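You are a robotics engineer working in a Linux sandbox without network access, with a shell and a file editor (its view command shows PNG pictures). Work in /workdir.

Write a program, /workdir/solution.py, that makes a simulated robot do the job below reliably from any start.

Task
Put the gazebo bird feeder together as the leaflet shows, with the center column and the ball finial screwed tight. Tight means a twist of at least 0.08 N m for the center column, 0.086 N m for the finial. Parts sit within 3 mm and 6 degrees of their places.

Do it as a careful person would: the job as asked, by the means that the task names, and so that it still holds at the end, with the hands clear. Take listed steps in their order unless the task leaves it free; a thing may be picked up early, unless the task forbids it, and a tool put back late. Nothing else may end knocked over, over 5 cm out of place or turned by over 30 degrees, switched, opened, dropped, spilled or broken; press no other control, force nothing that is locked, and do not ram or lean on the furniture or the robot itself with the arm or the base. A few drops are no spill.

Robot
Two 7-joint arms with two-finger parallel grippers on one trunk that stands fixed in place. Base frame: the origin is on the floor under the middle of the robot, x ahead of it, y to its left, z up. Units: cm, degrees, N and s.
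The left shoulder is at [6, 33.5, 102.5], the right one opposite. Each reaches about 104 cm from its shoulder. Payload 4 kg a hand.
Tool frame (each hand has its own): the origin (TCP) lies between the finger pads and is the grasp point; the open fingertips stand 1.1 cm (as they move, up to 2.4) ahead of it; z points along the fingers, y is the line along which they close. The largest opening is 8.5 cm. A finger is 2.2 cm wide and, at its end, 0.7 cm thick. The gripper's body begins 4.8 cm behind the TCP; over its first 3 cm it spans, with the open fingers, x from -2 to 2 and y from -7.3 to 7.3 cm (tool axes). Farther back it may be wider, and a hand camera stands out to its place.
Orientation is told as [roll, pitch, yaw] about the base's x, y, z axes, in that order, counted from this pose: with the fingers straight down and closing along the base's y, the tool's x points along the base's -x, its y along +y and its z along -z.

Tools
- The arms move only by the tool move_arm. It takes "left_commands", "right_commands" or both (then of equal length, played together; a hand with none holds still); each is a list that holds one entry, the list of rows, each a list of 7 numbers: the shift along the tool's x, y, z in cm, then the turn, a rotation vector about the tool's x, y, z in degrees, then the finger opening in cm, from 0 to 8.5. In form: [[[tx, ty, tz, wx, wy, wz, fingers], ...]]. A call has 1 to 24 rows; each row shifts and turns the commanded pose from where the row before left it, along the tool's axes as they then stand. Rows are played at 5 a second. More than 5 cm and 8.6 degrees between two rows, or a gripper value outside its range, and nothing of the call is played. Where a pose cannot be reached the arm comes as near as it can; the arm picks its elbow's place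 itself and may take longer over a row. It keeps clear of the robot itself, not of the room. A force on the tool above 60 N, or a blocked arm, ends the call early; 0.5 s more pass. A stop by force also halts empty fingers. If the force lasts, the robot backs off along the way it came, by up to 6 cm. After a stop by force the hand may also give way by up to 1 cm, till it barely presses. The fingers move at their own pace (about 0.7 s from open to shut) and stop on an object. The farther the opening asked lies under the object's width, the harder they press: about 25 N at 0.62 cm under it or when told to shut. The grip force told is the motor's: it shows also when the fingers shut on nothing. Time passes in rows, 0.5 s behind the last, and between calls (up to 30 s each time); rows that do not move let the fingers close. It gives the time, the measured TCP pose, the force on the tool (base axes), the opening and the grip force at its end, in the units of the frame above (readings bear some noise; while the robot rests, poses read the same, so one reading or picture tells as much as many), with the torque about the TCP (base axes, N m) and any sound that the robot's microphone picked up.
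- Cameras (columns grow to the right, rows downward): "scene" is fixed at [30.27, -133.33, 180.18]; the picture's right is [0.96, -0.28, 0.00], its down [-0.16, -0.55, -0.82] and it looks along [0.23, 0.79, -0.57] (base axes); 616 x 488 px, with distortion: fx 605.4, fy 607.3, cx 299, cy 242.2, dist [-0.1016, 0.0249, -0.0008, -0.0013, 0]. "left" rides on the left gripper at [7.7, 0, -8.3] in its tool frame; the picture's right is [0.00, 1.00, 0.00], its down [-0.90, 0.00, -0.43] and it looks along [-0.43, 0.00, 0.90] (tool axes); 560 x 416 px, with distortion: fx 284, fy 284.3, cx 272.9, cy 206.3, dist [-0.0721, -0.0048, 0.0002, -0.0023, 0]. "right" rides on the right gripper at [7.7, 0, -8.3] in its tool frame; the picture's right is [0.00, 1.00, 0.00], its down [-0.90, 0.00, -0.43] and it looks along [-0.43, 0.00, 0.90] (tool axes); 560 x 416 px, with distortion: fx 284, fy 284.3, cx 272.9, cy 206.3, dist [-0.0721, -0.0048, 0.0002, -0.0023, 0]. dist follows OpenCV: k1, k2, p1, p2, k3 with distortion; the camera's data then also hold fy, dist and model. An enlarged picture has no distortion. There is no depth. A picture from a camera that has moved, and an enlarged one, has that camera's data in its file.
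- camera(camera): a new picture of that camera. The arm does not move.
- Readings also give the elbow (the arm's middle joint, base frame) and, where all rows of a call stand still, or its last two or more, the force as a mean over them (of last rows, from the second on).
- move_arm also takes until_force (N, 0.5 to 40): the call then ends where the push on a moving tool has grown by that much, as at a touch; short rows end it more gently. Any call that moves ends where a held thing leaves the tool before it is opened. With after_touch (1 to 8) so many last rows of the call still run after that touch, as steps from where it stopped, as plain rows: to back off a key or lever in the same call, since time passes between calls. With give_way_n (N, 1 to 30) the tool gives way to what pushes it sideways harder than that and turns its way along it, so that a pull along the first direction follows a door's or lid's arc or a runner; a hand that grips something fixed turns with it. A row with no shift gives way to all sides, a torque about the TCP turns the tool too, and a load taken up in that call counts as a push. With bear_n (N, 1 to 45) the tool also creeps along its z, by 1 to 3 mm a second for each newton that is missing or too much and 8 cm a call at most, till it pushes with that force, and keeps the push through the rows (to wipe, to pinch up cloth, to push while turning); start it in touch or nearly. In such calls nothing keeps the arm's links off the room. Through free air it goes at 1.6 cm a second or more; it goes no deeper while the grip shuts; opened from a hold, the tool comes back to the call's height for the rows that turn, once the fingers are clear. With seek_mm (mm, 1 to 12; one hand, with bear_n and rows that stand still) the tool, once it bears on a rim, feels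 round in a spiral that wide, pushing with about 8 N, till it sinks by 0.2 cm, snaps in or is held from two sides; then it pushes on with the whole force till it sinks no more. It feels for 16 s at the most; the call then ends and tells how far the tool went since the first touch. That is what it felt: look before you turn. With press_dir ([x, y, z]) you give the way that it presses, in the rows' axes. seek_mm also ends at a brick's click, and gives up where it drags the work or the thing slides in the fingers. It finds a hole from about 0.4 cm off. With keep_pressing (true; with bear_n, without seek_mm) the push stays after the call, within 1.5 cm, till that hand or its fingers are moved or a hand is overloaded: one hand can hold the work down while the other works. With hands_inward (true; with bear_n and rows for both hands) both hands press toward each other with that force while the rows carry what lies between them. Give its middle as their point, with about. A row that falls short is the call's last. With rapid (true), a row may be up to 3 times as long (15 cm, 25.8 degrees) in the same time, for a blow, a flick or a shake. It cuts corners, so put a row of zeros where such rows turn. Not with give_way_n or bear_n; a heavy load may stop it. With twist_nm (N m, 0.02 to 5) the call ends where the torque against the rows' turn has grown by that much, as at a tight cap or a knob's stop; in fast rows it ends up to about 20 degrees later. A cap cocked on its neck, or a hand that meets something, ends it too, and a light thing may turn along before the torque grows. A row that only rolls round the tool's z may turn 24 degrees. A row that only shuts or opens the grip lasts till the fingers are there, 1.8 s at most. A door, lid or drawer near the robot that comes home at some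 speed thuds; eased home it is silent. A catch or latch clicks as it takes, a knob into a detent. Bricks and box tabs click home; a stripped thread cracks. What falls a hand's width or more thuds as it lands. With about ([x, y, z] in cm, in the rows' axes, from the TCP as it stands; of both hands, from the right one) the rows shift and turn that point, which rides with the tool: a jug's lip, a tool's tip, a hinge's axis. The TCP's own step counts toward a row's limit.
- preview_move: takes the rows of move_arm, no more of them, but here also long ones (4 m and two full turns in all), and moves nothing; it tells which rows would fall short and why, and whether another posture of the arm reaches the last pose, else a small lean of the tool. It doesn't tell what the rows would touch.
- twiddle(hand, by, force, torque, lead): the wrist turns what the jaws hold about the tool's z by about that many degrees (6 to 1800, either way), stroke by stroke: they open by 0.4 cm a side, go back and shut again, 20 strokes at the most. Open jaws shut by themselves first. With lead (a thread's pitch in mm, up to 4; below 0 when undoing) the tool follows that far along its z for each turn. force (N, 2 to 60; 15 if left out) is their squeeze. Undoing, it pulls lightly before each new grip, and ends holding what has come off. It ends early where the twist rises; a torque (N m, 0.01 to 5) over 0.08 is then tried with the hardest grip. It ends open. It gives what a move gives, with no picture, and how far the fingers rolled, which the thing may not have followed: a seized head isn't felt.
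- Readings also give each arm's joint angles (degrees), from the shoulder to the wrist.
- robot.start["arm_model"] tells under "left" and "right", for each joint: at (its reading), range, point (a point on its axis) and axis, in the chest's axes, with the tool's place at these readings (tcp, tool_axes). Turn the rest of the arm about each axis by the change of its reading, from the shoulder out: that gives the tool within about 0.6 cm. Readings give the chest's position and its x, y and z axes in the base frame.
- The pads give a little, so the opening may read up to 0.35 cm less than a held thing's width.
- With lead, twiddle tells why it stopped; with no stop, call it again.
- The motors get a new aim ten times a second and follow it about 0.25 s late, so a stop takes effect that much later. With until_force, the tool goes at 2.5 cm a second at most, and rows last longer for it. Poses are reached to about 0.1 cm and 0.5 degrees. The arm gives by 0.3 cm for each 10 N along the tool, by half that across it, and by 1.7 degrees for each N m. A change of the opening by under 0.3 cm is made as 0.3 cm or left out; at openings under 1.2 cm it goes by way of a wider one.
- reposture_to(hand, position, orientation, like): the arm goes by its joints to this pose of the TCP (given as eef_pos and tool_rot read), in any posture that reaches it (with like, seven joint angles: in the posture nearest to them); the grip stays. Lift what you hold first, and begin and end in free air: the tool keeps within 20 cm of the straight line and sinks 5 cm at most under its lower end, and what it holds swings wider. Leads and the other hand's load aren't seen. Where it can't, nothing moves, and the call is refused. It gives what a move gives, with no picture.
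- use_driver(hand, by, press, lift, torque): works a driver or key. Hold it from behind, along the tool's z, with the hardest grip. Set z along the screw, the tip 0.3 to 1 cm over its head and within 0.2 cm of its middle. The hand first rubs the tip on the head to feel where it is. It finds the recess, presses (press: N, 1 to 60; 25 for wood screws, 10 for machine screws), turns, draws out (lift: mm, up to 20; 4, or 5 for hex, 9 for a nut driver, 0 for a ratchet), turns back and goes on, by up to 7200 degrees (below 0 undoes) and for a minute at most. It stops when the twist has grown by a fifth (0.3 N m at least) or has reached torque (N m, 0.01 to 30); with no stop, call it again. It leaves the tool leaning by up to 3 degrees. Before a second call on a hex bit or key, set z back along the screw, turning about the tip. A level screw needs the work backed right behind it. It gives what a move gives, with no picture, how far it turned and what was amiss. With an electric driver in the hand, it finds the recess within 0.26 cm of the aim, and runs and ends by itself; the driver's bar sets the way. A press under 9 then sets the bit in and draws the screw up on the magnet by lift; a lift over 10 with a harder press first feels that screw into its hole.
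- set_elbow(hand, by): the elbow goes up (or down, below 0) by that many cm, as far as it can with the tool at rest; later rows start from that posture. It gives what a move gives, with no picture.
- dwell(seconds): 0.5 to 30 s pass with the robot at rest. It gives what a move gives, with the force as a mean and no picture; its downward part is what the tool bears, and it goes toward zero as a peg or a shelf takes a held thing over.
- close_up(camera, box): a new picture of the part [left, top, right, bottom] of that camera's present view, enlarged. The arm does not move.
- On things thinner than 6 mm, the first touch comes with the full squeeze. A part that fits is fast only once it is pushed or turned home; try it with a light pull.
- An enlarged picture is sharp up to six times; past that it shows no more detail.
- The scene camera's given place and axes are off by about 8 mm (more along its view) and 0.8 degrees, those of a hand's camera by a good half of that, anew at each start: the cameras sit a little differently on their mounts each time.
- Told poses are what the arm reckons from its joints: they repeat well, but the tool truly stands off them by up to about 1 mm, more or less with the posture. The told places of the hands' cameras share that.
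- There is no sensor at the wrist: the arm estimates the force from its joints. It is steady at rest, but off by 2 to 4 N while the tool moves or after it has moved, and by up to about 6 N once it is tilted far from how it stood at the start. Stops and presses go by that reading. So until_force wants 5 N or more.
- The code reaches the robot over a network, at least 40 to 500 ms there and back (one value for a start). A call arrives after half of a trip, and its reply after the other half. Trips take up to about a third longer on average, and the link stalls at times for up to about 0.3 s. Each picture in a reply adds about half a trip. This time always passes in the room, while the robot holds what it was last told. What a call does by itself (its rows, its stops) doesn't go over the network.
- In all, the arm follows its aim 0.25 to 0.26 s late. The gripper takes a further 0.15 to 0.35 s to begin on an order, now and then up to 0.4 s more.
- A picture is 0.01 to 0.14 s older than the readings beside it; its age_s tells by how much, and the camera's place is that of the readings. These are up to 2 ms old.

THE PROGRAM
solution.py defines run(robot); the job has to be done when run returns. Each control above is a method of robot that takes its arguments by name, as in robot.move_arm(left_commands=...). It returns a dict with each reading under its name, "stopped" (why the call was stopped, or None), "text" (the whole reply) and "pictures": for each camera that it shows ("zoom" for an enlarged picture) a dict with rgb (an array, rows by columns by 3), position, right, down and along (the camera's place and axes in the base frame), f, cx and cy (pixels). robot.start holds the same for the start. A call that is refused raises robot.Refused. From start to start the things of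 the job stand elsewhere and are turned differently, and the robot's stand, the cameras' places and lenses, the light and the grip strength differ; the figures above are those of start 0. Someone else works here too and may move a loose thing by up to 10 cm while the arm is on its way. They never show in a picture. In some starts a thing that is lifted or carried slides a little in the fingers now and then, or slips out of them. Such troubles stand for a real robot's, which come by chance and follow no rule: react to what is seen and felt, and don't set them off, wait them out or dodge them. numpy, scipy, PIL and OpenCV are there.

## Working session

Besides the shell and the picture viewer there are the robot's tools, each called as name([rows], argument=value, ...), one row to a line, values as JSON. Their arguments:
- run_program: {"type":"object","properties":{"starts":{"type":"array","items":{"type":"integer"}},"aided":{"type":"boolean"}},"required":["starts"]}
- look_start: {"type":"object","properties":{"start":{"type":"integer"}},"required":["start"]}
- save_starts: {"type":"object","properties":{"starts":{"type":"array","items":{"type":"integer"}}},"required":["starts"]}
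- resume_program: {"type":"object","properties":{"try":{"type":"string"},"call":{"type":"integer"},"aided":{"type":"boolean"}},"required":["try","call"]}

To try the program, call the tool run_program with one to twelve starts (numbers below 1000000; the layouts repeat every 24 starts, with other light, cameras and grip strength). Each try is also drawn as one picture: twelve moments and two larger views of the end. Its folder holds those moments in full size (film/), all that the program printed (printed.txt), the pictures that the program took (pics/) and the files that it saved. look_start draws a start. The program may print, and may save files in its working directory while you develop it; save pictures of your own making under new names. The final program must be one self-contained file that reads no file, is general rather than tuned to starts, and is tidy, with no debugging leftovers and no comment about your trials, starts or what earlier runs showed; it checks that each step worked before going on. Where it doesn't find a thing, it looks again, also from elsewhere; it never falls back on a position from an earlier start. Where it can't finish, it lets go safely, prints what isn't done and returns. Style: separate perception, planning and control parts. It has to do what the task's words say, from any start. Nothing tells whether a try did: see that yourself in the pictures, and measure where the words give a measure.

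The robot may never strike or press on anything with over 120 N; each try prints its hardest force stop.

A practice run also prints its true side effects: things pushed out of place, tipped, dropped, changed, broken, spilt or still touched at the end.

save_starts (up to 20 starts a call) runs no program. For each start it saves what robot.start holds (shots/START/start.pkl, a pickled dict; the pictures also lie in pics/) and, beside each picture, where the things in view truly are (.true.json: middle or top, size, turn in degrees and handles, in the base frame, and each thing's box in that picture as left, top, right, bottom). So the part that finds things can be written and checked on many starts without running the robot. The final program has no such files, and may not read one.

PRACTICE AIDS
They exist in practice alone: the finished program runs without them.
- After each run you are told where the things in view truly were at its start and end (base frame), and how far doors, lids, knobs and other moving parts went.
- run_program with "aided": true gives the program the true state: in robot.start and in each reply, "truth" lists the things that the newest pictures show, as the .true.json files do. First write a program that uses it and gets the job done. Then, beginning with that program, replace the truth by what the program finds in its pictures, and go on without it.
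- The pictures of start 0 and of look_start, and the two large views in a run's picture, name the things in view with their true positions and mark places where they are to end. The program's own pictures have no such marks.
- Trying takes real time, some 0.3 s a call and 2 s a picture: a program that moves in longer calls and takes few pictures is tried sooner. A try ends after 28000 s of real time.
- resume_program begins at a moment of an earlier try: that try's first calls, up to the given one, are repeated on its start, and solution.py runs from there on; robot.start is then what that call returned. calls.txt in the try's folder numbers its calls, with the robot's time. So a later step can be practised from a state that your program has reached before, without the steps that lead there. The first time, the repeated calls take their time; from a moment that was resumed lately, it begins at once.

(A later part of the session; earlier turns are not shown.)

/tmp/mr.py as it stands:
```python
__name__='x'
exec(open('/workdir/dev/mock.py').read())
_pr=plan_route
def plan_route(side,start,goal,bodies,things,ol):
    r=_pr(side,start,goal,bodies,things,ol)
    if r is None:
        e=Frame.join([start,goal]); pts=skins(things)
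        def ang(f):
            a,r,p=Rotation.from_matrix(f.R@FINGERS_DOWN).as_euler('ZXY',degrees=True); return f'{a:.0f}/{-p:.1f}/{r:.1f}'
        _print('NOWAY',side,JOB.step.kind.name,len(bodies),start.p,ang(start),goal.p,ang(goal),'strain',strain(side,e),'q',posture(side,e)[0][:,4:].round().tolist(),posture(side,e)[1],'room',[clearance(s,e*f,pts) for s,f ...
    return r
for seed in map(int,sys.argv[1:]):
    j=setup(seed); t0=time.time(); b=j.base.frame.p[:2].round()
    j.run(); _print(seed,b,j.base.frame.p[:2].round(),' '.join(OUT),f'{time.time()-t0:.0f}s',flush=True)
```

```bash
cd /workdir && grep -n '^#\|MISHAP' runs/055_start186/log.txt | cut -c1-220; echo; awk '$1>=392 && $1<=480 && $2!="look"' runs/055_start186/log.txt | cut -c1-230 | grep -v '^ ' | grep '^[0-9]' | head -70
```

```text
1:# survey | call 0 real 0
60:# take_stock | call 36 real 166
78:# make_room | call 36 real 234
79:# set_aside finial [54.93 14.06 75.8 ] yaw 84.3 lean [56.9 -5.6] | call 36 real 267
80:# approach right finial [54.93 14.06 75.8 ] yaw 84.3 lean [56.9 -5.6] pick -6/25.8/0.0 place [ 58.   -30.79  76.82] -90/25.8/-0.0 cost 6.3 | call 36 real 326
103:# approach left base [74.51 14.38 73.98] yaw 45.6 lean [0. 0.] pick -74/15.0/-0.0 place [59.06 14.74 77.55] -89/15.0/0.0 cost 0.0 | call 56 real 379
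124:# fit_part center column | call 75 real 407
125:# approach left center column [58.2  45.06 74.58] yaw -88.9 lean [-0. -0.] pick -44/15.0/0.0 place [64.42 14.47 93.06] -44/15.0/0.0 cost 0.2 | call 75 real 408
140:# insert | call 88 real 432
157:# screw | call 99 real 448
159:# inspect | call 100 real 450
200:# inspect | call 138 real 523
225:# inspect | call 160 real 568
250:# inspect | call 182 real 612
275:# inspect | call 204 real 653
300:# inspect | call 226 real 695
305:# fit_part seed tube | call 228 real 698
306:# approach right seed tube [68.87 -4.51 73.9 ] yaw -3.9 lean [-0.  0.] pick -109/-55.0/0.0 place [64.34 14.13 83.1 ] -103/-55.0/0.0 cost 1.3 | call 228 real 698
324:# insert | call 244 real 725
342:# inspect | call 256 real 750
348:# fit_part railing | call 258 real 753
349:# approach right railing [ 55.06 -14.81  74.65] yaw -90.0 lean [-0.  0.] pick -90/-47.0/0.0 place [63.63 20.76 80.68] 167/-47.0/0.0 cost 6.1 | call 258 real 754
359:!!! MISHAP the right hand has no clear way | call 266
360:# recover | call 266 real 790
374:# take_stock | call 279 real 845
409:# fit_part railing | call 302 real 936
411:!!! MISHAP the right hand has no clear way | call 302
412:# recover | call 302 real 955
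427:# take_stock | call 316 real 1012
435:# put_down | call 316 real 1014
446:# fit_part railing | call 325 real 1038
447:# set_aside railing [ 65.67 -44.77  76.3 ] yaw 50.9 lean [ 0.  57.3] | call 325 real 1039
448:# approach right railing [ 65.67 -44.77  76.3 ] yaw 50.9 lean [ 0.  57.3] pick -90/-0.0/0.0 place [ 65.67 -42.87  78.97] -90/-0.0/0.0 cost 5.3 | call 325 real 1043
465:# set_aside railing [ 65.67 -46.77  76.3 ] yaw 77.0 lean [ 0.  57.3] | call 339 real 1067
466:# approach right railing [ 65.67 -46.77  76.3 ] yaw 77.0 lean [ 0.  57.3] pick -90/-0.0/0.0 place [ 65.67 -44.87  78.97] -90/-0.0/0.0 cost 5.3 | call 339 real 1074
483:# approach right railing [ 65.67 -48.77  76.3 ] yaw 76.5 lean [ 0.  57.3] pick 90/-25.0/0.0 place [62.69 20.99 79.87] -13/65.0/-0.0 cost 5.3 | call 353 real 1099
497:!!! MISHAP the right hand has no clear way | call 365
498:# recover | call 365 real 1212
526:# take_stock | call 392 real 1279
534:# fit_part railing | call 392 real 1280
547:# insert | call 403 real 1318
552:!!! MISHAP the railing sits too badly in the fingers | call 405
553:# recover | call 405 real 1323
575:# take_stock | call 426 real 1363
583:# put_down | call 426 real 1364
590:!!! MISHAP the right hand was stopped on its way | call 432
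591:# recover | call 432 real 1379
609:# take_stock | call 449 real 1408
617:# put_down | call 449 real 1411
625:!!! MISHAP the right hand was stopped on its way | call 456
626:# recover | call 456 real 1433
646:# take_stock | call 475 real 1466
654:# put_down | call 475 real 1468
660:!!! MISHAP the right hand was stopped on its way | call 480

392    l set_elbow [ 50.01  37.98 109.98] 115/-24.8/-0.1 F [-0. -1.  2.] Tz -0.01 g 8.53 0 q [ -6  15  24  85 -31  84 -82] t 1036.4  [('left hand out of reach, approached as far as the arm can', 'row 1')]
393    r 15r [ 68.99 -28.74  92.85] -99/-11.4/12.7 F [2. 1. 1.] Tz 0.12 g 0.88 20 q [ 11  40  23  75 -30  56 -79] t 1048.8  
394    r 13r [ 70.06 -14.8   86.94] -80/6.1/20.5 F [2. 0. 2.] Tz 0.0 g 0.88 21 q [ 35  47  29  78 -18  40 -87] t 1052.5  
395    r 9r [72.94 -6.29 84.25] -58/25.3/22.1 F [ 2. -1.  2.] Tz 0.13 g 0.88 21 q [ 50  58  37  70  -8  37 -91] t 1055.2  
396    r set_elbow [72.96 -6.32 84.27] -58/25.2/22.2 F [2. 0. 2.] Tz -0.01 g 0.88 20 q [  36   54    9   69   30   40 -116] t 1057.8  [('right hand out of reach, approached as far as the arm can', 'row 1')]
397    r 11r [62.66  0.18 84.9 ] -38/44.1/17.1 F [ 5. -1.  1.] Tz 0.01 g 0.88 20 q [  62   53   23   86   46   36 -131] t 1060.8  
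398    r 10r [61.38  7.75 92.06] -31/51.6/10.6 F [ 2. -3.  3.] Tz 0.16 g 0.88 21 q [  67   54   20   70   45   55 -118] t 1063.8  
399    r 10r [54.89 15.13 93.84] -25/58.1/2.6 F [ 3. -4.  4.] Tz 0.47 g 0.88 21 q [  75   58   20   61   46   68 -111] t 1066.7  
400    r 6r [54.52 18.11 90.92] -20/64.1/-5.4 F [ 4. -4.  5.] Tz 0.53 g 0.88 21 q [  78   67   21   54   49   71 -106] t 1068.8  
401    r 6r [56.36 22.18 88.01] -13/64.9/-0.3 F [ 5. -4.  3.] Tz 0.52 g 0.88 21 q [  78   70   22   54   52   62 -112] t 1070.9  
402    r 7r [62.69 21.02 86.47] -13/65.3/0.4 F [ 4. -2.  4.] Tz 0.36 g 0.88 21 q [  72   73   23   49   52   58 -110] t 1073.2  
403    r set_elbow [62.67 21.03 86.46] -13/65.3/0.4 F [ 4. -3.  4.] Tz 0.43 g 0.88 21 q [  68   72   12   49   63   62 -113] t 1074.7  [('right hand out of reach, approached as far as the arm can', 'row 1')]
406    r 13r [ 62.71  21.   108.04] -13/65.3/0.4 F [ 4. -5.  3.] Tz 0.56 g 0.88 21 q [ 67  58  10  38  58  73 -89] t 1080.9  
407    r 17r [68.27  4.32 97.81] -27/53.3/11.6 F [ 3. -1.  3.] Tz 0.15 g 0.88 20 q [  54   48   10   69   56   53 -114] t 1087.9  
408    r 10r [70.19 -3.52 90.32] -45/37.5/20.1 F [ 2. -1.  2.] Tz 0.05 g 0.88 21 q [  43   49    6   74   46   45 -122] t 1090.8  
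409    r 6r [71.78 -7.92 88.51] -64/20.1/22.8 F [1. 0. 3.] Tz 0.0 g 0.88 21 q [  30   48   -1   70   33   45 -118] t 1092.9  
410    r 16r [ 75.77 -25.65  86.7 ] -84/2.5/19.7 F [0. 2. 1.] Tz 0.02 g 0.88 21 q [   1   50  -12   68   18   45 -103] t 1097.0  
411    r 7r [ 73.66 -29.57  90.47] -101/-12.7/11.2 F [ 0.  1. -1.] Tz -0.05 g 0.88 21 q [ -11   49  -19   62    4   57 -102] t 1099.3  
412    r 17r [ 65.86 -38.02 106.89] -115/-25.0/0.2 F [ 2.  1. -2.] Tz 0.06 g 0.88 21 q [ -28   40  -25   54   -8   82 -105] t 1103.6  
413    r set_elbow [ 65.86 -38.02 106.88] -115/-25.0/0.2 F [0. 0. 0.] Tz 0.1 g 0.88 20 q [ -24   38  -15   55  -15   83 -101] t 1105.2  [('right hand out of reach, approached as far as the arm can', 'row 1')]
414    l 1r [ 50.01  37.98 109.98] 115/-24.8/-0.1 F [-1. -1.  1.] Tz 0.09 g 8.53 0 q [ -6  15  24  85 -31  84 -82] t 1106.2  
415    l set_elbow [ 50.01  37.98 109.98] 115/-24.8/-0.1 F [-1. -1.  1.] Tz 0.1 g 8.53 0 q [ -6  15  24  85 -31  84 -82] t 1107.4  [('left hand out of reach, approached as far as the arm can', 'row 1')]
416    l 9r [ 63.99  15.97 102.04] 85/5.1/0.0 F [-0.  0.  1.] Tz -0.02 g 8.53 0 q [ 26  45  20  45  -9  92 -97] t 1110.1  
418    l 13r [ 58.05  16.1  112.01] -0/26.9/0.0 F [ 1. -1.  0.] Tz 0.15 g 8.53 0 q [ 28  14   6  82  10  59 -26] t 1114.2  
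420    l 19r [ 60.08   9.92 102.07] -135/5.3/0.1 F [-1. -0.  2.] Tz 0.09 g 8.53 0 q [ 12  44 -23  48  11  91 106] t 1119.6  
422    l 19r [ 49.83  38.04 110.02] 0/0.2/0.1 F [ 0. -1.  1.] Tz -0.03 g 8.53 0 q [-2 17  7 76 -2 87  8] t 1124.9  
423    l 7r [ 49.9   37.96 110.03] 38/-7.5/-5.8 F [-1. -1.  2.] Tz 0.09 g 8.53 0 q [ -4  21  13  72 -13  93 -21] t 1127.3  
424    l 7r [ 49.91  38.02 109.96] 77/-17.5/-6.2 F [ 0. -1.  2.] Tz 0.02 g 8.53 0 q [ -6  20  20  76 -24  91 -50] t 1129.6  
425    l 7r [ 49.98  38.02 110.02] 115/-25.0/0.0 F [-0. -1.  1.] Tz 0.1 g 8.53 0 q [ -3  16  28  85 -32  85 -81] t 1132.1  
426    l set_elbow [ 49.97  38.01 109.97] 115/-25.0/0.1 F [-0. -1.  1.] Tz 0.1 g 8.53 0 q [ -3  16  28  85 -32  85 -81] t 1133.3  [('left hand out of reach, approached as far as the arm can', 'row 1')]
427    r 19r [ 70.87 -40.51  83.8 ] -129/-40.5/7.4 F [ 4. -0.  2.] Tz 0.35 g 0.88 21 q [-37  53 -25  85 -34  32 -74] t 1140.8  
428    r 7r [ 69.91 -46.43  81.25] -144/-56.7/10.8 F [ 6. -3.  2.] Tz 0.79 g 0.88 21 q [-63  72 -55  97 -43   6 -48] t 1143.1  
429    r set_elbow [ 69.93 -46.37  81.22] -144/-56.7/10.8 F [ 3. -3.  2.] Tz 0.63 g 0.88 21 q [-43  58 -17  98 -93  37 -16] t 1146.4  [('right hand out of reach, approached as far as the arm can', 'row 1')]
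430    r 6r [ 67.4  -48.47  84.63] -159/-73.8/9.4 F [ 5. -4.  2.] Tz 0.79 g 0.88 21 q [ -51   62  -21  111 -120   54   12] t 1148.5  
431    r 6r [ 64.63 -48.48  86.95] -174/-90.0/3.9 F [ 6. -6.  4.] Tz 1.13 g 0.88 21 q [ -54   73  -25  121 -132   80   29] t 1150.6  
432    r 10r [ 65.45 -45.21  83.78] -177/-90.1/5.2 F [ 7. -6.  3.] Tz 1.06 g 0.88 21 q [ -48   80  -27  121 -140   87   38] t 1153.3 stopped in row 9 (right hand): the force on the tool passed its limit at 66 N (the readings are f
433    r 16r [ 65.05 -45.39 110.15] -178/-91.1/5.3 F [ 6. -5.  4.] Tz 0.9 g 0.88 21 q [ -57   38  -42  130 -155   63   19] t 1157.3  [('stops so far', '1, the hardest at 66 N')]
434    r set_elbow [ 65.04 -45.36 110.15] -177/-91.1/5.3 F [ 6. -6.  3.] Tz 1.13 g 0.88 21 q [ -40   31  -18  130 -151   69    4] t 1160.4  [('right hand out of reach, approached as far as the arm can', 'row 1'), ('stops so far', 
435    r 8r [ 68.94 -45.48 106.24] -157/-68.8/11.7 F [ 4. -2.  3.] Tz 0.72 g 0.88 21 q [ -46   30  -20  107 -102   39  -31] t 1163.1  [('stops so far', '1, the hardest at 66 N')]
436    r 8r [ 68.69 -42.05 101.86] -135/-45.7/10.0 F [ 4. -3.  2.] Tz 0.66 g 0.88 20 q [-31  32  -7  87 -51  49 -74] t 1165.6  [('stops so far', '1, the hardest at 66 N')]
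437    r 8r [ 65.98 -37.97 106.96] -115/-24.8/0.1 F [ 1. -1. -1.] Tz 0.04 g 0.88 21 q [-17  37   1  54 -25  85 -96] t 1168.1  [('stops so far', '1, the hardest at 66 N')]
438    l set_elbow [ 50.02  37.98 110.03] 115/-25.0/0.0 F [-0. -1.  2.] Tz -0.03 g 8.53 0 q [ -3  16  28  85 -32  85 -81] t 1169.3  [('left hand out of reach, approached as far as the arm can', 'row 1'), ('stops so far', '1, the h
439    l 9r [ 63.99  15.94 101.91] 85/5.3/0.2 F [-1.  0.  2.] Tz 0.1 g 8.53 0 q [ 27  45  22  45 -10  92 -96] t 1172.0  [('stops so far', '1, the hardest at 66 N')]
441    l 13r [ 58.    16.1  112.08] 0/27.1/-0.4 F [0. 1. 1.] Tz -0.03 g 8.53 0 q [ 30  14   8  83   9  58 -26] t 1176.1  [('stops so far', '1, the hardest at 66 N')]
443    l 20r [ 60.06  10.04 101.91] -135/4.9/-0.1 F [ 1. -0.  2.] Tz 0.15 g 8.53 0 q [ 13  44 -21  48  10  91 107] t 1181.8  [('stops so far', '1, the hardest at 66 N')]
445    l 19r [ 50.02  38.08 109.99] -0/0.1/0.0 F [-0. -1.  2.] Tz -0.03 g 8.53 0 q [ 1 18 11 75 -3 87 10] t 1187.2  [('stops so far', '1, the hardest at 66 N')]
446    l 7r [ 50.07  38.06 109.98] 38/-7.4/-6.0 F [-1. -1.  1.] Tz 0.05 g 8.53 0 q [ -2  21  17  72 -14  93 -20] t 1189.5  [('stops so far', '1, the hardest at 66 N')]
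447    l 7r [ 50.    38.05 109.96] 77/-17.4/-6.0 F [-1. -1.  1.] Tz -0.05 g 8.53 0 q [ -4  20  23  76 -25  92 -49] t 1191.8  [('stops so far', '1, the hardest at 66 N')]
448    l 7r [ 49.98  37.98 110.03] 115/-25.2/-0.1 F [ 0. -1.  2.] Tz 0.0 g 8.53 0 q [ -2  16  29  85 -33  85 -80] t 1194.1  [('stops so far', '1, the hardest at 66 N')]
449    l set_elbow [ 49.98  37.96 110.01] 115/-25.1/-0.1 F [ 0. -1.  1.] Tz 0.0 g 8.53 0 q [ -2  16  29  85 -33  85 -80] t 1195.3  [('left hand out of reach, approached as far as the arm can', 'row 1'), ('stops so far', '1, the ha
450    r 21r [ 67.98 -38.13  81.51] -129/-40.5/7.6 F [ 3. -1.  3.] Tz 0.41 g 0.88 21 q [-33  51 -18  94 -53  29 -56] t 1203.5  [('stops so far', '1, the hardest at 66 N')]
451    r 6r [ 66.89 -42.35  81.65] -144/-56.9/10.9 F [ 5. -3.  1.] Tz 0.75 g 0.88 21 q [-68  80 -68 106 -65 -10 -19] t 1206.4  [('stops so far', '1, the hardest at 66 N')]
452    r set_elbow [ 66.98 -42.33  81.61] -144/-56.8/11.0 F [ 4. -4.  1.] Tz 0.67 g 0.88 21 q [ -64   71  -55  106   49   -6 -140] t 1212.0  [('right hand out of reach, approached as far as the arm can', 'row 1'), ('stops so far',
453    r 6r [ 65.62 -43.16  84.35] -160/-74.6/9.1 F [ 7. -3.  2.] Tz 0.79 g 0.88 21 q [ -65   75  -47  119   43  -40 -134] t 1214.0  [('stops so far', '1, the hardest at 66 N')]
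454    r set_elbow [ 65.56 -43.07  84.35] -160/-74.7/9.1 F [ 5. -6.  1.] Tz 1.13 g 0.88 21 q [ -42   61  -14  119   51  -65 -163] t 1216.3  [('right hand out of reach, approached as far as the arm can', 'row 1'), ('stops so far', 
455    r 5r [ 65.41 -45.87  85.14] -170/-86.2/5.8 F [ 6. -6.  4.] Tz 1.2 g 0.88 21 q [ -46   71  -17  121   45  -81 -156] t 1218.2  [('stops so far', '1, the hardest at 66 N')]
456    r 8r [ 65.56 -44.71  83.58] -177/-89.0/5.9 F [ 6. -5.  1.] Tz 1.01 g 0.88 21 q [ -43   78  -21  122   37  -90 -146] t 1220.6 stopped in row 7 (right hand): the force on the tool passed its limit at 66 N (the readings are fr
457    r 16r [ 65.14 -44.73 110.12] -177/-90.0/6.0 F [ 6. -7.  2.] Tz 1.21 g 0.88 21 q [ -59   38  -47  130   22  -60 -157] t 1225.5  [('stops so far', '2, the hardest at 66 N')]
458    r set_elbow [ 65.14 -44.71 110.12] -177/-90.0/6.1 F [ 6. -7.  3.] Tz 1.17 g 0.88 21 q [ -45   32  -27  130   27  -65 -171] t 1228.4  [('right hand out of reach, approached as far as the arm can', 'row 1'), ('stops so far', 
459    r 8r [ 68.08 -41.31 105.74] -156/-68.1/12.3 F [ 5. -5.  1.] Tz 0.98 g 0.88 21 q [ -67   42  -62  111   54  -13 -175] t 1231.0  [('stops so far', '2, the hardest at 66 N')]
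460    r set_elbow [ 68.07 -41.27 105.72] -156/-68.1/12.3 F [ 6. -5.  2.] Tz 1.09 g 0.88 20 q [ -67   42  -62  111   54  -13 -175] t 1232.2  [('right hand out of reach, approached as far as the arm can', 'row 1'), ('stops so far',
461    r 8r [ 67.88 -39.2  103.27] -134/-45.4/9.9 F [ 3. -2. -1.] Tz 0.48 g 0.88 21 q [ -63   58  -86   88   44   43 -147] t 1234.9  [('stops so far', '2, the hardest at 66 N')]
462    r set_elbow [ 67.86 -39.23 103.27] -134/-45.4/10.0 F [ 3. -2.  0.] Tz 0.42 g 0.88 21 q [-36  30 -19  89 -44  44 -81] t 1239.3  [('right hand out of reach, approached as far as the arm can', 'row 1'), ('stops so far', '2, th
463    r 8r [ 66.02 -38.01 106.95] -115/-25.0/-0.1 F [ 2. -1. -1.] Tz 0.09 g 0.88 21 q [ -21   38   -9   54  -19   84 -100] t 1241.8  [('stops so far', '2, the hardest at 66 N')]
464    l set_elbow [ 50.    37.94 110.02] 115/-25.1/-0.1 F [-0. -2.  1.] Tz 0.07 g 8.53 0 q [ -2  16  29  85 -33  85 -80] t 1243.0  [('left hand out of reach, approached as far as the arm can', 'row 1'), ('stops so far', '2, the h
465    l 9r [ 63.99  15.97 102.  ] 85/5.0/0.2 F [-0.  0.  2.] Tz 0.02 g 8.53 0 q [ 27  45  23  45 -11  93 -96] t 1245.7  [('stops so far', '2, the hardest at 66 N')]
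467    l 13r [ 57.96  16.07 112.03] 0/27.3/0.1 F [-1. -1.  0.] Tz 0.17 g 8.53 0 q [ 31  14   9  83  10  58 -26] t 1249.8  [('stops so far', '2, the hardest at 66 N')]
469    l 19r [ 60.     9.97 102.  ] -135/5.2/0.0 F [-2.  0.  2.] Tz 0.19 g 8.53 0 q [ 14  44 -18  48   8  91 108] t 1255.2  [('stops so far', '2, the hardest at 66 N')]
471    l 19r [ 49.93  38.   110.02] 0/0.2/0.0 F [ 0. -2.  0.] Tz 0.03 g 8.53 0 q [ 1 18 12 76 -4 87 10] t 1260.7  [('stops so far', '2, the hardest at 66 N')]
472    l 7r [ 49.94  37.99 110.02] 38/-7.7/-5.8 F [-1. -1.  1.] Tz -0.03 g 8.53 0 q [ -1  21  18  72 -14  93 -20] t 1263.0  [('stops so far', '2, the hardest at 66 N')]
```

View /workdir/runs/055_start186/film.png

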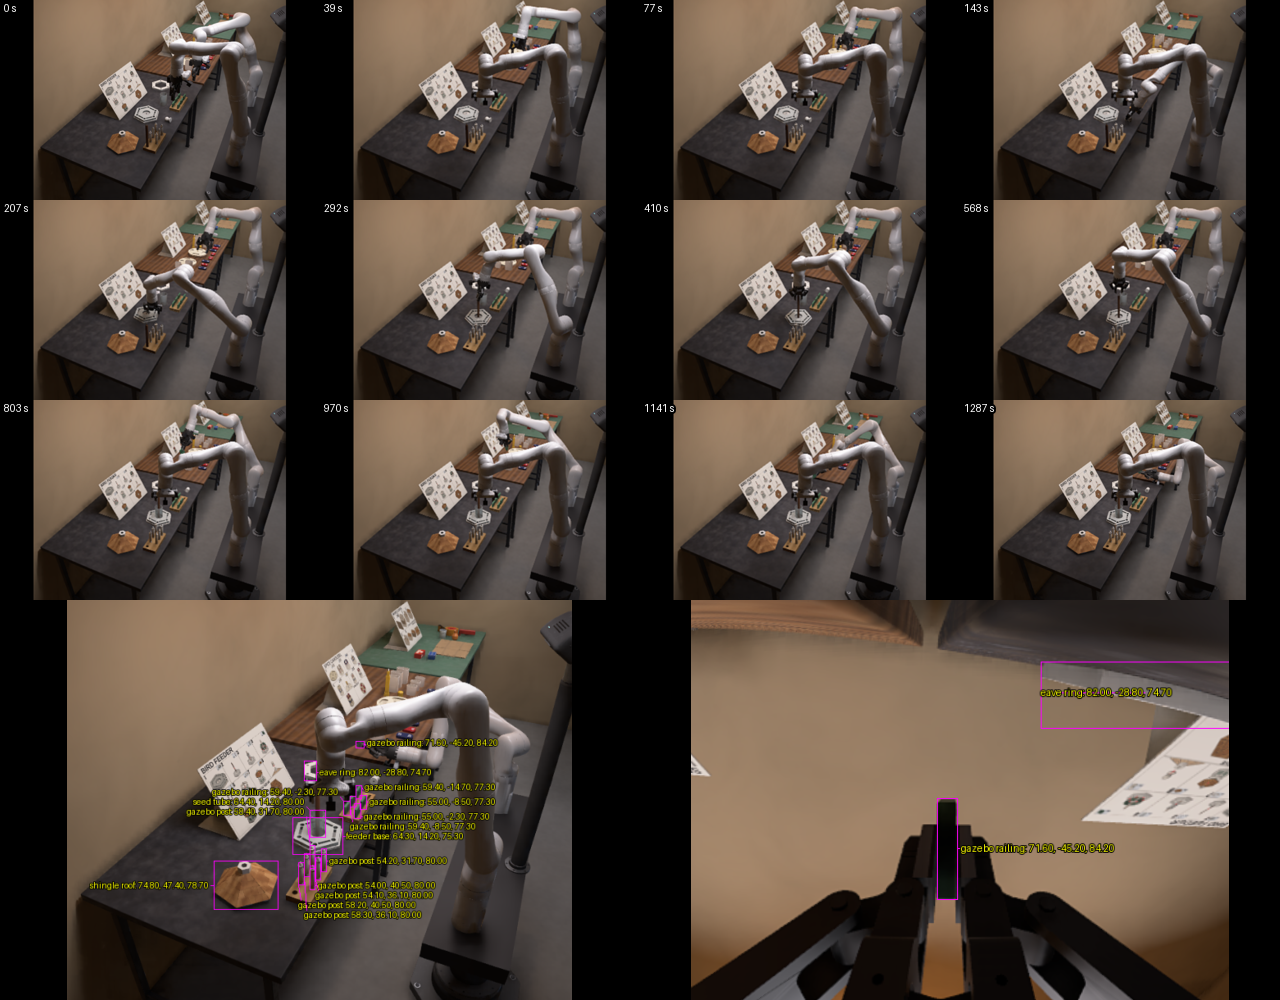

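```bash
cd /workdir && cat src/00_head.py | sed -n 1,250p; sed -n 1,183p src/10_kit.py
```

```text
"""Assembles the gazebo bird feeder: column, seed tube, railings, posts, eave ring, roof, finial.

The file has six parts: geometry, the kit's shapes, perception, planning, control, and the job.
Lengths are in cm, angles in degrees, forces in N, all in the robot's base frame unless told otherwise.
"""
import contextlib
import copy
import functools
import itertools
from dataclasses import dataclass

import cv2
import numpy as np
from scipy.optimize import linear_sum_assignment
from scipy.sparse.csgraph import dijkstra
from scipy.spatial import ConvexHull
from scipy.spatial.transform import Rotation

# ======================================================================================================
# Geometry
# ======================================================================================================

X_AXIS, Y_AXIS, UP = np.eye(3)
FINGERS_DOWN = np.diag([1.0, -1.0, -1.0])
DICE = np.random.default_rng(0)


def length(v):
    return np.linalg.norm(v, axis=-1)


def unit(v):
    return v / np.maximum(length(v), 1e-12)[..., None]


def heading(degrees):
    """Level unit vector(s) at that angle from the x axis."""
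    a = np.radians(degrees)
    return np.stack([np.cos(a), np.sin(a), np.zeros_like(a)], -1)


def bearing(v):
    return np.degrees(np.arctan2(v[..., 1], v[..., 0]))


def arccos(x):
    return np.degrees(np.arccos(np.clip(x, -1, 1)))


def wrap(angle, period=360.0):
    return (angle + period / 2) % period - period / 2


def along(axis, amounts):
    return np.multiply.outer(amounts, axis)


def turn(rotvec):
    """Rotation matrices of rotation vectors given in degrees."""
    rotvec = np.array(rotvec, float)
    return Rotation.from_rotvec(rotvec.reshape(-1, 3), degrees=True).as_matrix().reshape(rotvec.shape + (3,))


def turn_of(matrix):
    return Rotation.from_matrix(np.array(matrix)).as_rotvec(degrees=True)


class Frame:
    """A rigid placement, or an array of them: origin p, and axes as the columns of R."""

    def __init__(self, p=(0, 0, 0), R=np.eye(3)):
        p, R = np.asarray(p, float), np.asarray(R, float)
        count = np.broadcast_shapes(p.shape[:-1], R.shape[:-2])
        self.p, self.R = np.broadcast_to(p, count + (3,)), np.broadcast_to(R, count + (3, 3))

    @staticmethod
    def upright(p, yaw=0.0):
        return Frame(p, turn(along(UP, yaw)))

    @staticmethod
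    def step(six):
        """The placement reached by a shift and a rotation vector."""
        return Frame(six[..., :3], turn(six[..., 3:]))

    @staticmethod
    def join(frames):
        return Frame(np.concatenate([f.p.reshape(-1, 3) for f in frames]),
                     np.concatenate([f.R.reshape(-1, 3, 3) for f in frames]))

    def __len__(self):
        return len(self.p)

    def __getitem__(self, index):
        return Frame(self.p[index], self.R[index])

    def __mul__(self, other):
        return Frame(self.p + (self.R @ other.p[..., None])[..., 0], self.R @ other.R)

    def inverse(self):
        return Frame(R=self.R.swapaxes(-1, -2)) * Frame(-self.p)

    def out(self, points):
        """Rows of points, given in this frame, in the outer frame."""
        return points @ self.R.swapaxes(-1, -2) + self.p[..., None, :]

    def into(self, points):
        return (points - self.p[..., None, :]) @ self.R

    def shifted(self, shift):
        return Frame(self.p + shift, self.R)

    def motion(self, six):
        """The motion of the outer frame's points that a step in this frame's axes makes."""
        return self * Frame.step(six) * self.inverse()

    @property
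    def z(self):
        return self.R[..., 2]

    @property
    def yaw(self):
        return bearing(self.R[..., 0])


def spin(degrees):
    return Frame(R=turn(along(UP, degrees)))


def tool_frame(p, azimuth, tilt=0.0, roll=0.0):
    """Tool placement with the camera on the azimuth's side and the fingers tilted toward that side."""
    return Frame(p, turn(along(UP, azimuth)) @ turn(along(X_AXIS, roll)) @ turn(along(-Y_AXIS, tilt)) @ FINGERS_DOWN)


class Shape:
    """A body made of convex pieces, with the edges and outlines that a camera can see of it."""

    EDGE_SPACING = 0.5

    def __init__(self):
        self.pieces = []
        self.corners = np.zeros((0, 3))
        self.creases = np.zeros((0, 2, 3))
        self.rounds = np.zeros((0, 3))
        self.balls = []

    def solid(self, corners):
        self.pieces.append(ConvexHull(corners))
        self.corners = np.vstack([self.corners, corners])
        return self

    def line(self, a, b):
        count = max(1, int(length(b - a) / self.EDGE_SPACING))
        points = a + along(b - a, (np.arange(count) + 0.5) / count)
        self.creases = np.vstack([self.creases, [(p, unit(b - a)) for p in points]])
        return self

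    def loop(self, corners):
        for a, b in zip(corners, np.roll(corners, 1, 0)):
            self.line(a, b)
        return self

    def circle(self, centre, radius):
        angles = np.linspace(0, 360, max(8, int(2 * np.pi * radius / self.EDGE_SPACING)), endpoint=False)
        self.creases = np.vstack([self.creases, np.stack([centre + radius * heading(angles), heading(angles + 90)], 1)])
        return self

    def prism(self, bottom, top):
        for a, b in zip(bottom, top):
            self.line(a, b)
        return self.loop(bottom).loop(top).solid(np.vstack([bottom, top]))

    def cone(self, r0, z0, r1, z1):
        count = max(2, int((z1 - z0) / self.EDGE_SPACING * 1.5))
        t = (np.arange(count) + 0.5) / count
        rounds = np.stack([r0 + (r1 - r0) * t, z0 + (z1 - z0) * t, np.full(count, (r1 - r0) / (z1 - z0))], 1)
        self.rounds = np.vstack([self.rounds, rounds])
        return self.solid(np.vstack([polygon(r0, z0, 12), polygon(r1, z1, 12)]))

    def ball(self, radius, z):
        self.balls.append((radius, z))
        latitudes = np.radians([-67, -22, 22, 67])
        return self.solid(np.vstack([polygon(radius * np.cos(a), z + radius * np.sin(a), 8) for a in latitudes]))

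    def planes(self):
        """The pieces' face equations as one array: face, piece, coefficient."""
        faces = [np.unique(piece.equations.round(4), axis=0) for piece in self.pieces]
        most = max(map(len, faces))
        return np.stack([np.resize(f, (most, 4)) for f in faces], 1).astype(np.float32)

    def skin(self):
        """Points all over the surface, about 1 cm apart."""
        points = [self.corners, self.creases[:, 0]]
        for piece in self.pieces:
            for triangle in piece.points[piece.simplices]:
                n = int(length(triangle - np.roll(triangle, 1, 0)).max() / 0.7) + 1
                shares = [(i, j, n - i - j) for i in range(n + 1) for j in range(n + 1 - i)]
                points.append(np.array(shares) / n @ triangle)
        points = np.vstack(points)
        return points[np.unique((points / 0.9).round(), axis=0, return_index=True)[1]]

    def over_faces(self, points):
        return self.planes[..., :3] @ points.reshape(-1, 3).T.astype(np.float32) + self.planes[..., 3:]

    def distance(self, points):
        """How far the points lie outside, at least; below 0 inside."""
        return self.over_faces(points).max(0).min(0).reshape(points.shape[:-1])

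    def hides(self, eye, points, margin):
        """Whether the body, grown by the margin, lies between the eye and each point."""
        a, b = self.over_faces(points) - margin, self.over_faces(eye) - margin
        crossing = a / np.where(a == b, 1e-9, a - b)
        enter = np.where(a > 0, np.where(b > 0, 2, crossing), 0).max(0)
        leave = np.where(b > 0, crossing, 1).min(0)
        return (enter < np.minimum(leave, 1)).any(0)

    def outline(self, eyes):
        """Points and directions of the edges, and of the round parts' outlines as each of the eyes sees them."""
        eyes = eyes.reshape(-1, 1, 3)
        points, tangents = ([np.broadcast_to(c, (len(eyes),) + c.shape)] for c in self.creases.swapaxes(0, 1))
        r, z, slope = self.rounds.T
        grazing = (r + slope * (eyes[..., 2] - z)) / np.maximum(length(eyes[..., :2]), 1e-6)
        for side in (1, -1):
            outward = heading(bearing(eyes) + side * arccos(grazing))
            points.append(outward * np.where(abs(grazing) < 1, r, 0)[..., None] + along(UP, z))
            tangents.append(unit(outward * slope[:, None] + UP))
        for radius, height in self.balls:
            sight = eyes - UP * height
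            u = unit(np.cross(sight, (0.6, 0.64, 0.48)))
            ring = heading(np.arange(0, 360, 12.0))
            outward = ring[:, :1] * u + ring[:, 1:2] * np.cross(unit(sight), u)
            near = np.minimum(radius / length(sight), 0.99)[..., None]
            points.append(UP * height + radius * (near * unit(sight) + np.sqrt(1 - near ** 2) * outward))
            tangents.append(np.cross(unit(sight), outward))
        return np.concatenate(points, 1), np.concatenate(tangents, 1)


def polygon(radius, z, sides=6):
    return radius * heading(np.arange(sides) * 360 / sides) + UP * z


def rectangle(x0, x1, y0, y1, z):
    return np.array([(x0, y0, z), (x1, y0, z), (x1, y1, z), (x0, y1, z)], float)


def box(x0, x1, y0, y1, z0, z1):
    return rectangle(x0, x1, y0, y1, z0), rectangle(x0, x1, y0, y1, z1)


# ======================================================================================================
# The kit's shapes. A part's origin is the middle of its foot; a hexagon has a corner on its x axis.
# ======================================================================================================

TABLE, TABLE_FRONT = 74.0, 48.0
SIX_WAYS = np.arange(0.0, 360.0, 60.0)
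FLOOR = 1.2
POST_SEATS = Frame(polygon(7.2, FLOOR))
RAILING_SEATS = Frame.upright(6.235 * heading(SIX_WAYS + 30) + UP * FLOOR, SIX_WAYS + 120)


def base_shape():
    shape = Shape().prism(polygon(10, 0), polygon(10, FLOOR)).prism(polygon(9.4, FLOOR), polygon(9.4, 2.6))
    for hole, slot in zip(polygon(7.2, 2.6), RAILING_SEATS):
        shape.circle(hole, 0.85).loop(slot.out(rectangle(-2.36, 2.36, -0.51, 0.51, 2.6 - FLOOR)))
    return shape.circle(UP * 2.6, 2.89)


def column_shape():
    shape = Shape().cone(0.8, 0, 0.8, 18.8).cone(0.8, 18.8, 0.5, 19.3).cone(0.3, 19.3, 0.3, 20.7)
    for z, radius in ((0, 0.8), (18.8, 0.8), (19.3, 0.5), (19.3, 0.3), (20.75, 0.23)):
        shape.circle(UP * z, radius)
    return shape


def tube_shape():
    return Shape().cone(2.8, 0, 2.8, 9.6).circle(UP * 0, 2.8).circle(UP * 9.6, 2.8).circle(UP * 9.6, 2.5)


def railing_shape():
    shape = Shape().prism(*box(-2.3, 2.3, -0.45, 0.45, 0, 5.4))
    for x, y in itertools.product((-1.7, -1.3, -0.7, -0.3, 0.3, 0.7, 1.3, 1.7), (-0.45, 0.45)):
        shape.line(np.array([x, y, 2.05]), np.array([x, y, 4.7]))
    return shape


def post_shape():
    shape = Shape().cone(0.8, 0, 0.8, 9.6).cone(0.45, 9.6, 0.45, 10.3).cone(0.45, 10.3, 0.2, 10.8)
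    for z, radius in ((0, 0.8), (9.6, 0.8), (10.3, 0.45), (10.8, 0.2)):
        shape.circle(UP * z, radius)
    return shape


def ring_shape():
    shape = Shape()
    rims = np.array([polygon(radius, z) for radius in (8.8, 5.6) for z in (0, 1.4)])
    for rim in rims:
        shape.loop(rim)
    for i, hole in enumerate(polygon(7.2, 1.4)):
        shape.solid(rims[:, [i - 1, i]].reshape(-1, 3)).circle(hole, 0.59)
    return shape


def roof_shape():
    shape = Shape().prism(polygon(10.8, 1.3), polygon(2.2, 7.4)).prism(polygon(2.2, 7.4), polygon(2.2, 9.4))
    shape.solid(np.vstack([polygon(10.7, 0.8), polygon(10.7, 1.3)]))
    shape.solid(np.vstack([polygon(5.5, 0), polygon(5.5, 0.8)]))
    return shape.loop(polygon(1.0, 9.4))


def finial_shape():
    shape = Shape().cone(1.8, 0, 1.8, 0.4).cone(1.8, 0.4, 1.05, 1.35).cone(1.05, 1.35, 1.05, 1.8).ball(1.6, 3.1)
    return shape.circle(UP * 0, 1.8).circle(UP * 0.4, 1.8)


def leaflet_shape():
    """A board that stands on its long edge and leans back."""
    sheet = Frame(R=turn(Y_AXIS * -60)).out(np.vstack(box(0.2, 29.9, -21.05, 21.05, 0, -0.1)))
    return Shape().loop(sheet[:4]).solid(sheet)


def lying(height, dip=0.0):
    """Placement over the table of a part on its side, with its top end dipping by that angle."""
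    return Frame(UP * height, turn(X_AXIS * (90 + dip)))


@dataclass(eq=False)
class Kind:
    """A sort of thing: its looks, the turn about z that leaves it alike (0: any), and the ways it can rest."""
    name: str
    shape: Shape
    colour: str
    period: float
    rests: tuple = (Frame(),)
    contents: tuple = ()


BASE = Kind("base", base_shape(), "white", 60)
COLUMN = Kind("center column", column_shape(), "brown", 0, (lying(0.8), Frame()))
TUBE = Kind("seed tube", tube_shape(), "glass", 0, (Frame(), lying(2.8)))
RAILING_ON_END = Frame((-2.7, 0, 2.3), turn(Y_AXIS * 90))
RAILING = Kind("railing", railing_shape(), "green", 180, (lying(0.45), Frame(), RAILING_ON_END))
POST = Kind("post", post_shape(), "white", 0, (lying(0.8), Frame()))
RING = Kind("eave ring", ring_shape(), "white", 60)
ROOF = Kind("roof", roof_shape(), "wood", 60)
FINIAL = Kind("finial", finial_shape(), "white", 0, (lying(1.83, 4.2), Frame()))
LEAFLET = Kind("leaflet", leaflet_shape(), "white", 360)
RAILING_RACK = Kind("railing rack", Shape().prism(*box(-9.7, 9.7, -4.1, 4.1, 0, 2.35)), "wood", 180, contents=tuple(
    (RAILING, Frame((x, y, 0.6))) for x in (-6.2, 0, 6.2) for y in (-2.2, 2.2)))
POST_RACK = Kind("post rack", Shape().prism(*box(-11.2, 6.85, -4.3, 4.3, 0, 2.3)), "wood", 360, contents=(
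    (COLUMN, Frame((-8.95, 2.1, 0.6))), *((POST, Frame((x, y, 0.6))) for x in (-4.4, 0, 4.4) for y in (-2.1, 2.1))))


def centred(kind, rest):
    """The resting placement, shifted so that the thing's middle lies over the origin."""
    return rest.shifted(-rest.out(kind.shape.skin).mean(0) * (1, 1, 0))


def rest_yaws(kind, rest, step):
    """The turns on the table in which a thing resting so looks different. The leaflet faces its reader."""
    if kind is LEAFLET:
        return np.arange(-45, 46, step)
    return np.arange(0, max(kind.period, 1) if rest.z[2] > 0.9 else 360, step)


def headroom(shape, frames):
    return frames.out(shape.corners)[..., 2].min(-1) - TABLE


def grounded(shape, frame):
    """The placement, put on the table if it is just over or under it."""
    gap = headroom(shape, frame)
    return frame.shifted(UP * -gap * (gap < 0.3))


def fingertip(opening):
    """How far the fingertips stand ahead of the TCP."""
    return np.interp(opening, (0, 3, 5.6, 8.5), (2.4, 2.3, 1.95, 1.1))


@functools.cache
def hand_kind(opening):
    """The gripper with its camera and the wrist, in the tool frame."""
    tip, gap = fingertip(opening), opening / 2
    shape = Shape().cone(4.6, -36, 4.6, -20).cone(4.0, -20, 3.8, -9.7)
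    shape.solid(np.vstack([rectangle(-1.6, 1.6, -1.7, 1.7, -4.8), rectangle(-1.6, 1.6, -5, 5, -9.7)]))
    blocks = [(-5.5, -3, -1.7, 1.7, -11.7, -7.8), (6.3, 10.1, -1.7, 1.7, -11.3, -7.8), (3, 7, -1, 1, -12.2, -9.5),
              (3.6, 8.7, -4.7, 4.7, -17, -13.3)]
    linkage = np.array([(1.2, gap, tip - 3.6), (1.2, gap + 1.35, tip - 3.6), (1.4, gap + 3.05, tip - 4.4),
                        (1.5, 6.5 + 0.16 * gap, tip - 9), (1.5, 6, tip - 10.3), (1.95, 0.7 * gap + 1, tip - 5.6),
                        (1.95, 1, -8.5)])
    for side in (1, -1):
        blocks += [(-1.1, 1.1, side * gap, side * (gap + 0.75), tip - 0.6, tip),
                   (-1.1, 1.1, side * gap, side * (gap + 1.35), tip - 3.6, tip - 0.6)]
        shape.solid(np.vstack([linkage * (1, side, 1), linkage * (-1, side, 1)]))
    for block in blocks:
        shape.solid(np.vstack(box(*block)))
    return Kind("hand", shape, "black", 360)


class Thing:
    """A thing in the room. Those that sit in it are its riders and move with it."""

    def __init__(self, kind, frame):
        self.kind, self.frame = kind, frame
        self.riders = [Thing(content, frame * seat) for content, seat in kind.contents]

    @property
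    def family(self):
        return [self] + self.riders

    @property
    def skin(self):
        return self.frame.out(self.kind.shape.skin)

    @property
    def middle(self):
        skin = self.skin
        return (skin.min(0) + skin.max(0)) / 2

    def move(self, motion):
        motion = Frame(motion.p, turn(turn_of(motion.R)))  # keeps rounding errors from building up
        for thing in self.family:
            thing.frame = motion * thing.frame

    def move_to(self, frame):
        self.move(frame * self.frame.inverse())


def families(things):
    return [member for thing in things for member in thing.family]
```

```bash
cd /workdir && cat dev/common.py; cat dev/mr.py; sed -n 349,372p runs/055_start186/log.txt | cut -c1-220; sed -n 575,590p runs/055_start186/log.txt | cut -c1-200; tail -32 runs/055_start186/log.txt | cut -c1-200 | head -8
```

```text
import os; os.environ['OMP_NUM_THREADS']='1'; os.environ['OPENBLAS_NUM_THREADS']='1'
import glob,pickle,time,sys
for fn in sorted(glob.glob('/workdir/src/[0-8]*.py')): exec(compile(open(fn).read(),fn,'exec'))
from PIL import Image
np.set_printoptions(precision=2,suppress=True,linewidth=200)
def hands_of(r):
    return [Thing(hand_kind(round(min(8.5,r[s+'_grip_width']),1)),Frame(r[s+'_eef_pos'],Rotation.from_euler('xyz',r[s+'_tool_rot'],degrees=True).as_matrix()@np.diag([-1.,1,-1]))) for s in('left','right')]
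def overlay(views,members,things,out='/workdir/m1.png',cols=3,scale=1):
    ims=[]
    for v in views:
        P,T=v.edges_of(members,things); im=cv2.resize(np.clip(v.rgb,0,255).astype(np.uint8),None,fx=scale,fy=scale,interpolation=cv2.INTER_CUBIC)
        if len(P):
            _,off,st,noise=v.nearest_edges(P,T,0.1); ok=(abs(off)<2.2*noise)&(st>.15)&(v.edginess(P,T,.1)>.1)
            for u,o in zip((v.project(P)[0]+.5)*scale-.5,ok): cv2.circle(im,(int(u[0]*16),int(u[1]*16)),10,(0,255,255) if o else (255,0,0),-1,cv2.LINE_AA,4)
        ims.append(Image.fromarray(im))
    W=max(m.width for m in ims);H=max(m.height for m in ims); cols=min(cols,len(ims))
    o=Image.new('RGB',(W*cols,H*((len(ims)+cols-1)//cols)))
    for i,m in enumerate(ims): o.paste(m,((i%cols)*W,(i//cols)*H))
    o.save(out)
TRUE={'base':'feeder base','eave ring':'eave ring','roof':'shingle roof','seed tube':'seed tube','post':'gazebo post','railing':'gazebo railing'}
def err(t,truth):
    c=[x for x in truth if x['name']==TRUE.get(t.kind.name)]
    if not c: return None
    x=min(c,key=lambda x:length(np.array(x['centre'])-t.middle)); return np.r_[(t.frame.p-x['centre'])[:2],wrap(t.frame.yaw-x['yaw'],t.kind.period) if t.kind.period else 0]
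KINDS={k.name:k for k in (BASE,COLUMN,TUBE,RAILING,POST,RING,ROOF,FINIAL,RAILING_RACK,POST_RACK,LEAFLET)}
def unpack(x):
    t=Thing(KINDS[x[0]],Frame(x[1],x[2])); t.riders=[unpack(r) for r in x[3]]; return t
def load_view(fn,mounts=None):
    d=pickle.load(open(fn,'rb')); p=dict(d['pic']); p['rgb']=cv2.imdecode(p['rgb'],-1)
    v=View(p,d['side'],mounts or d['mounts'],hands_of(d['reading'])); v.data=d
    return v,[unpack(x) for x in d['world']]
__name__='x'
exec(open('/workdir/dev/mock.py').read())
ST={}; _peril=peril; _Trip=Trip
def _pr(*a):
    t=_Trip(*a); r=t.plan(); t.strict or OUT.append('(LOOSE)'); return r if r is None else Frame.join(list(r))
class Trip:
    def __init__(s,*a): s.a=a
    def plan(s): return plan_route(*s.a)
def plan_route(side,start,goal,hand,load,things,ol):
    t0=time.time(); r=_pr(side,start,goal,hand,load,things,ol)
    if r is None:
        e=Frame.join([start,goal]); pts=skins(things)
        def ang(f):
            a,r,p=Rotation.from_matrix(f.R@FINGERS_DOWN).as_euler('ZXY',degrees=True); return f'{a:.0f}/{-p:.1f}/{r:.1f}'
        _print('NOWAY',side,JOB.step.kind.name,bool(load),start.p,ang(start),goal.p,ang(goal),'strain',strain(side,e),'q',posture(side,e)[0][:,4:].round().tolist(),posture(side,e)[1],'room',clearance(hand,e,pts),arm_gap(side,e,ol))
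    elif load:
        c=Frame.join([start,r]); w=Frame.join([between(a,b,int(effort(a,b))+1) for a,b in zip(c,c[1:])])*(start.inverse()*load.frame)
        ST.setdefault(load.kind.name+('' if goal.p[2]>90 or load.kind is not FINIAL else ' aside'),[]).append((len(w),_peril(load.kind.shape,w).mean(),_peril(load.kind.shape,w).sum(),headroom(load.kind.shape,w).mean(),w.p[:,0].mean(),len(r),time.time()-t0))
    return r
for seed in map(int,sys.argv[1:]):
    j=setup(seed); t0=time.time(); b=j.base.frame.p[:2].round(); far=[(t.kind.name,t.frame.p[:2].round()) for t in j.loose[:-1] if t.frame.p[0]>84]
    j.run(); _print(seed,far,b,j.base.frame.p[:2].round(),' '.join(o for o in OUT if o[:3] not in ('rai','pos') or int(o[5:])>3),f'{time.time()-t0:.0f}s',flush=True)
for k,v in ST.items(): _print('%14s'%k,np.mean(v,0).round(1))
# approach right railing [ 55.06 -14.81  74.65] yaw -90.0 lean [-0.  0.] pick -90/-47.0/0.0 place [63.63 20.76 80.68] 167/-47.0/0.0 cost 6.1 | call 258 real 754
259    r 7r [59.04 -6.89 86.  ] -96/-50.9/0.6 F [ 3.  0. -2.] Tz 0.42 g 1.56 0 q [ -8  50 -18  95 -59  44 -52] t 638.8  
260    r 7r [ 55.12 -22.19  84.87] -90/-47.3/-0.1 F [ 2. -1.  0.] Tz 0.28 g 1.56 0 q [-20  49 -11  94 -45  60 -46] t 641.1  
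261    look r 803.2
  track railing rack [57.23 -8.54 74.04] yaw -90.0 lean [-0.  0.] moved [-0.04  0.07 -0.01] [-0. -0. -0.] sup ['0.98/381'] 
262    r 10r [ 54.91 -18.76  81.85] -90/-46.9/0.0 F [2. 0. 1.] Tz 0.39 g 1.56 0 q [-17  51 -12  96 -48  54 -44] t 645.0  
263    r 4r [ 55.08 -17.44  80.64] -90/-46.9/0.0 F [ 2. -1.  1.] Tz 0.37 g 1.56 0 q [-16  53 -13  96 -49  51 -44] t 646.7  
264    r 2r [ 55.02 -16.89  80.1 ] -90/-46.9/0.0 F [ 2. -2.  0.] Tz 0.37 g 1.56 0 q [-16  53 -13  96 -50  50 -43] t 648.0  
265    r 1r [ 55.03 -16.92  80.12] -90/-46.9/0.0 F [ 2. -2.  1.] Tz 0.39 g 0.91 21 q [-16  53 -13  96 -50  50 -43] t 649.5  
266    r 7r [ 55.01 -16.97  83.61] -90/-46.8/0.1 F [ 0. -0. -1.] Tz 0.16 g 0.91 21 q [-16  49 -12  96 -49  53 -47] t 651.9  
!!! MISHAP the right hand has no clear way | call 266
# recover | call 266 real 790
267    r 16r [ 55.02 -17.12 109.99] -90/-46.8/0.0 F [ 1. -1. -1.] Tz 0.07 g 0.88 21 q [-14  28 -10  79 -43  82 -75] t 676.1  
268    r 12r [ 62.8  -26.69 106.61] -102/-36.3/-1.1 F [ 1. -0. -0.] Tz 0.11 g 0.88 20 q [-14  34  -2  66 -36  82 -85] t 679.9  
269    r 11r [ 65.99 -38.03 107.05] -115/-24.8/-0.2 F [0. 1. 1.] Tz 0.04 g 0.88 21 q [-15  38   6  54 -28  87 -95] t 683.0  
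270    l 9r [ 63.87  15.89 101.82] 85/5.2/0.5 F [-1.  1.  1.] Tz 0.04 g 8.53 0 q [  22   45   10   44   -2   92 -100] t 685.7  
271    look l 271.6
272    l 13r [ 57.94  16.06 112.12] -0/27.4/-0.1 F [0. 0. 0.] Tz -0.02 g 8.53 0 q [ 20  14  -5  83  14  59 -29] t 690.0  
273    look l 271.6
274    l 19r [ 60.04  10.01 102.01] -135/5.4/0.0 F [ 0. -0.  2.] Tz 0.14 g 8.53 0 q [  9  46 -31  48  17  92 103] t 695.5  
275    look l 271.6
276    l 19r [ 49.98  38.04 110.08] 0/0.4/0.0 F [ 1. -2.  2.] Tz 0.05 g 8.53 0 q [-8 18 -2 75  0 87  6] t 700.8  
277    l 7r [ 49.95  37.99 109.96] 38/-7.4/-5.9 F [-0. -0.  1.] Tz -0.01 g 8.53 0 q [ -9  20   5  72 -10  92 -24] t 703.2  
278    l 7r [ 50.04  38.   110.03] 77/-17.1/-6.0 F [-0. -1.  2.] Tz 0.09 g 8.53 0 q [-11  20  11  75 -21  91 -53] t 705.5  
# take_stock | call 426 real 1363
  confirm leaflet [88.55  7.22 74.27] yaw -2.2 lean [0. 0.] 1.00/294 
  confirm base [64.4  14.2  73.96] yaw 46.9 lean [-0.  0.] 0.80/1811 
  confirm roof [74.79 47.27 73.99] yaw 44.3 lean [ 0. -0.] 0.78/362 
  confirm railing rack [57.27 -8.54 74.04] yaw -90.0 lean [-0.  0.] 0.65/1527 
  confirm post rack [56.25 36.1  73.93] yaw -88.9 lean [-0. -0.] 0.71/935 
  confirm eave ring [ 82.08 -28.84  74.11] yaw -4.5 lean [-0.  0.] 0.98/312 
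  confirm finial [ 57.41 -28.38  75.79] yaw 0.1 lean [  0.1 -57.1] 0.78/45 
# put_down | call 426 real 1364
427    r 19r [ 70.87 -40.51  83.8 ] -129/-40.5/7.4 F [ 4. -0.  2.] Tz 0.35 g 0.88 21 q [-37  53 -25  85 -34  32 -74] t 1140.8  
428    r 7r [ 69.91 -46.43  81.25] -144/-56.7/10.8 F [ 6. -3.  2.] Tz 0.79 g 0.88 21 q [-63  72 -55  97 -43   6 -48] t 1143.1  
429    r set_elbow [ 69.93 -46.37  81.22] -144/-56.7/10.8 F [ 3. -3.  2.] Tz 0.63 g 0.88 21 q [-43  58 -17  98 -93  37 -16] t 1146.4  [('right hand out of reach, approached as far as the arm can', 'ro
430    r 6r [ 67.4  -48.47  84.63] -159/-73.8/9.4 F [ 5. -4.  2.] Tz 0.79 g 0.88 21 q [ -51   62  -21  111 -120   54   12] t 1148.5  
431    r 6r [ 64.63 -48.48  86.95] -174/-90.0/3.9 F [ 6. -6.  4.] Tz 1.13 g 0.88 21 q [ -54   73  -25  121 -132   80   29] t 1150.6  
432    r 10r [ 65.45 -45.21  83.78] -177/-90.1/5.2 F [ 7. -6.  3.] Tz 1.06 g 0.88 21 q [ -48   80  -27  121 -140   87   38] t 1153.3 stopped in row 9 (right hand): the force on the tool passed its lim
!!! MISHAP the right hand was stopped on its way | call 432
    ~~~~~~~~~~~~~^^
  File "solution.py", line 2140, in assemble
    self.persist(self.fit_part)
    ~~~~~~~~~~~~^^^^^^^^^^^^^^^
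  File "solution.py", line 2131, in persist
    self.recover()
    ~~~~~~~~~~~~^^
  File "solution.py", line 2218, in g
```

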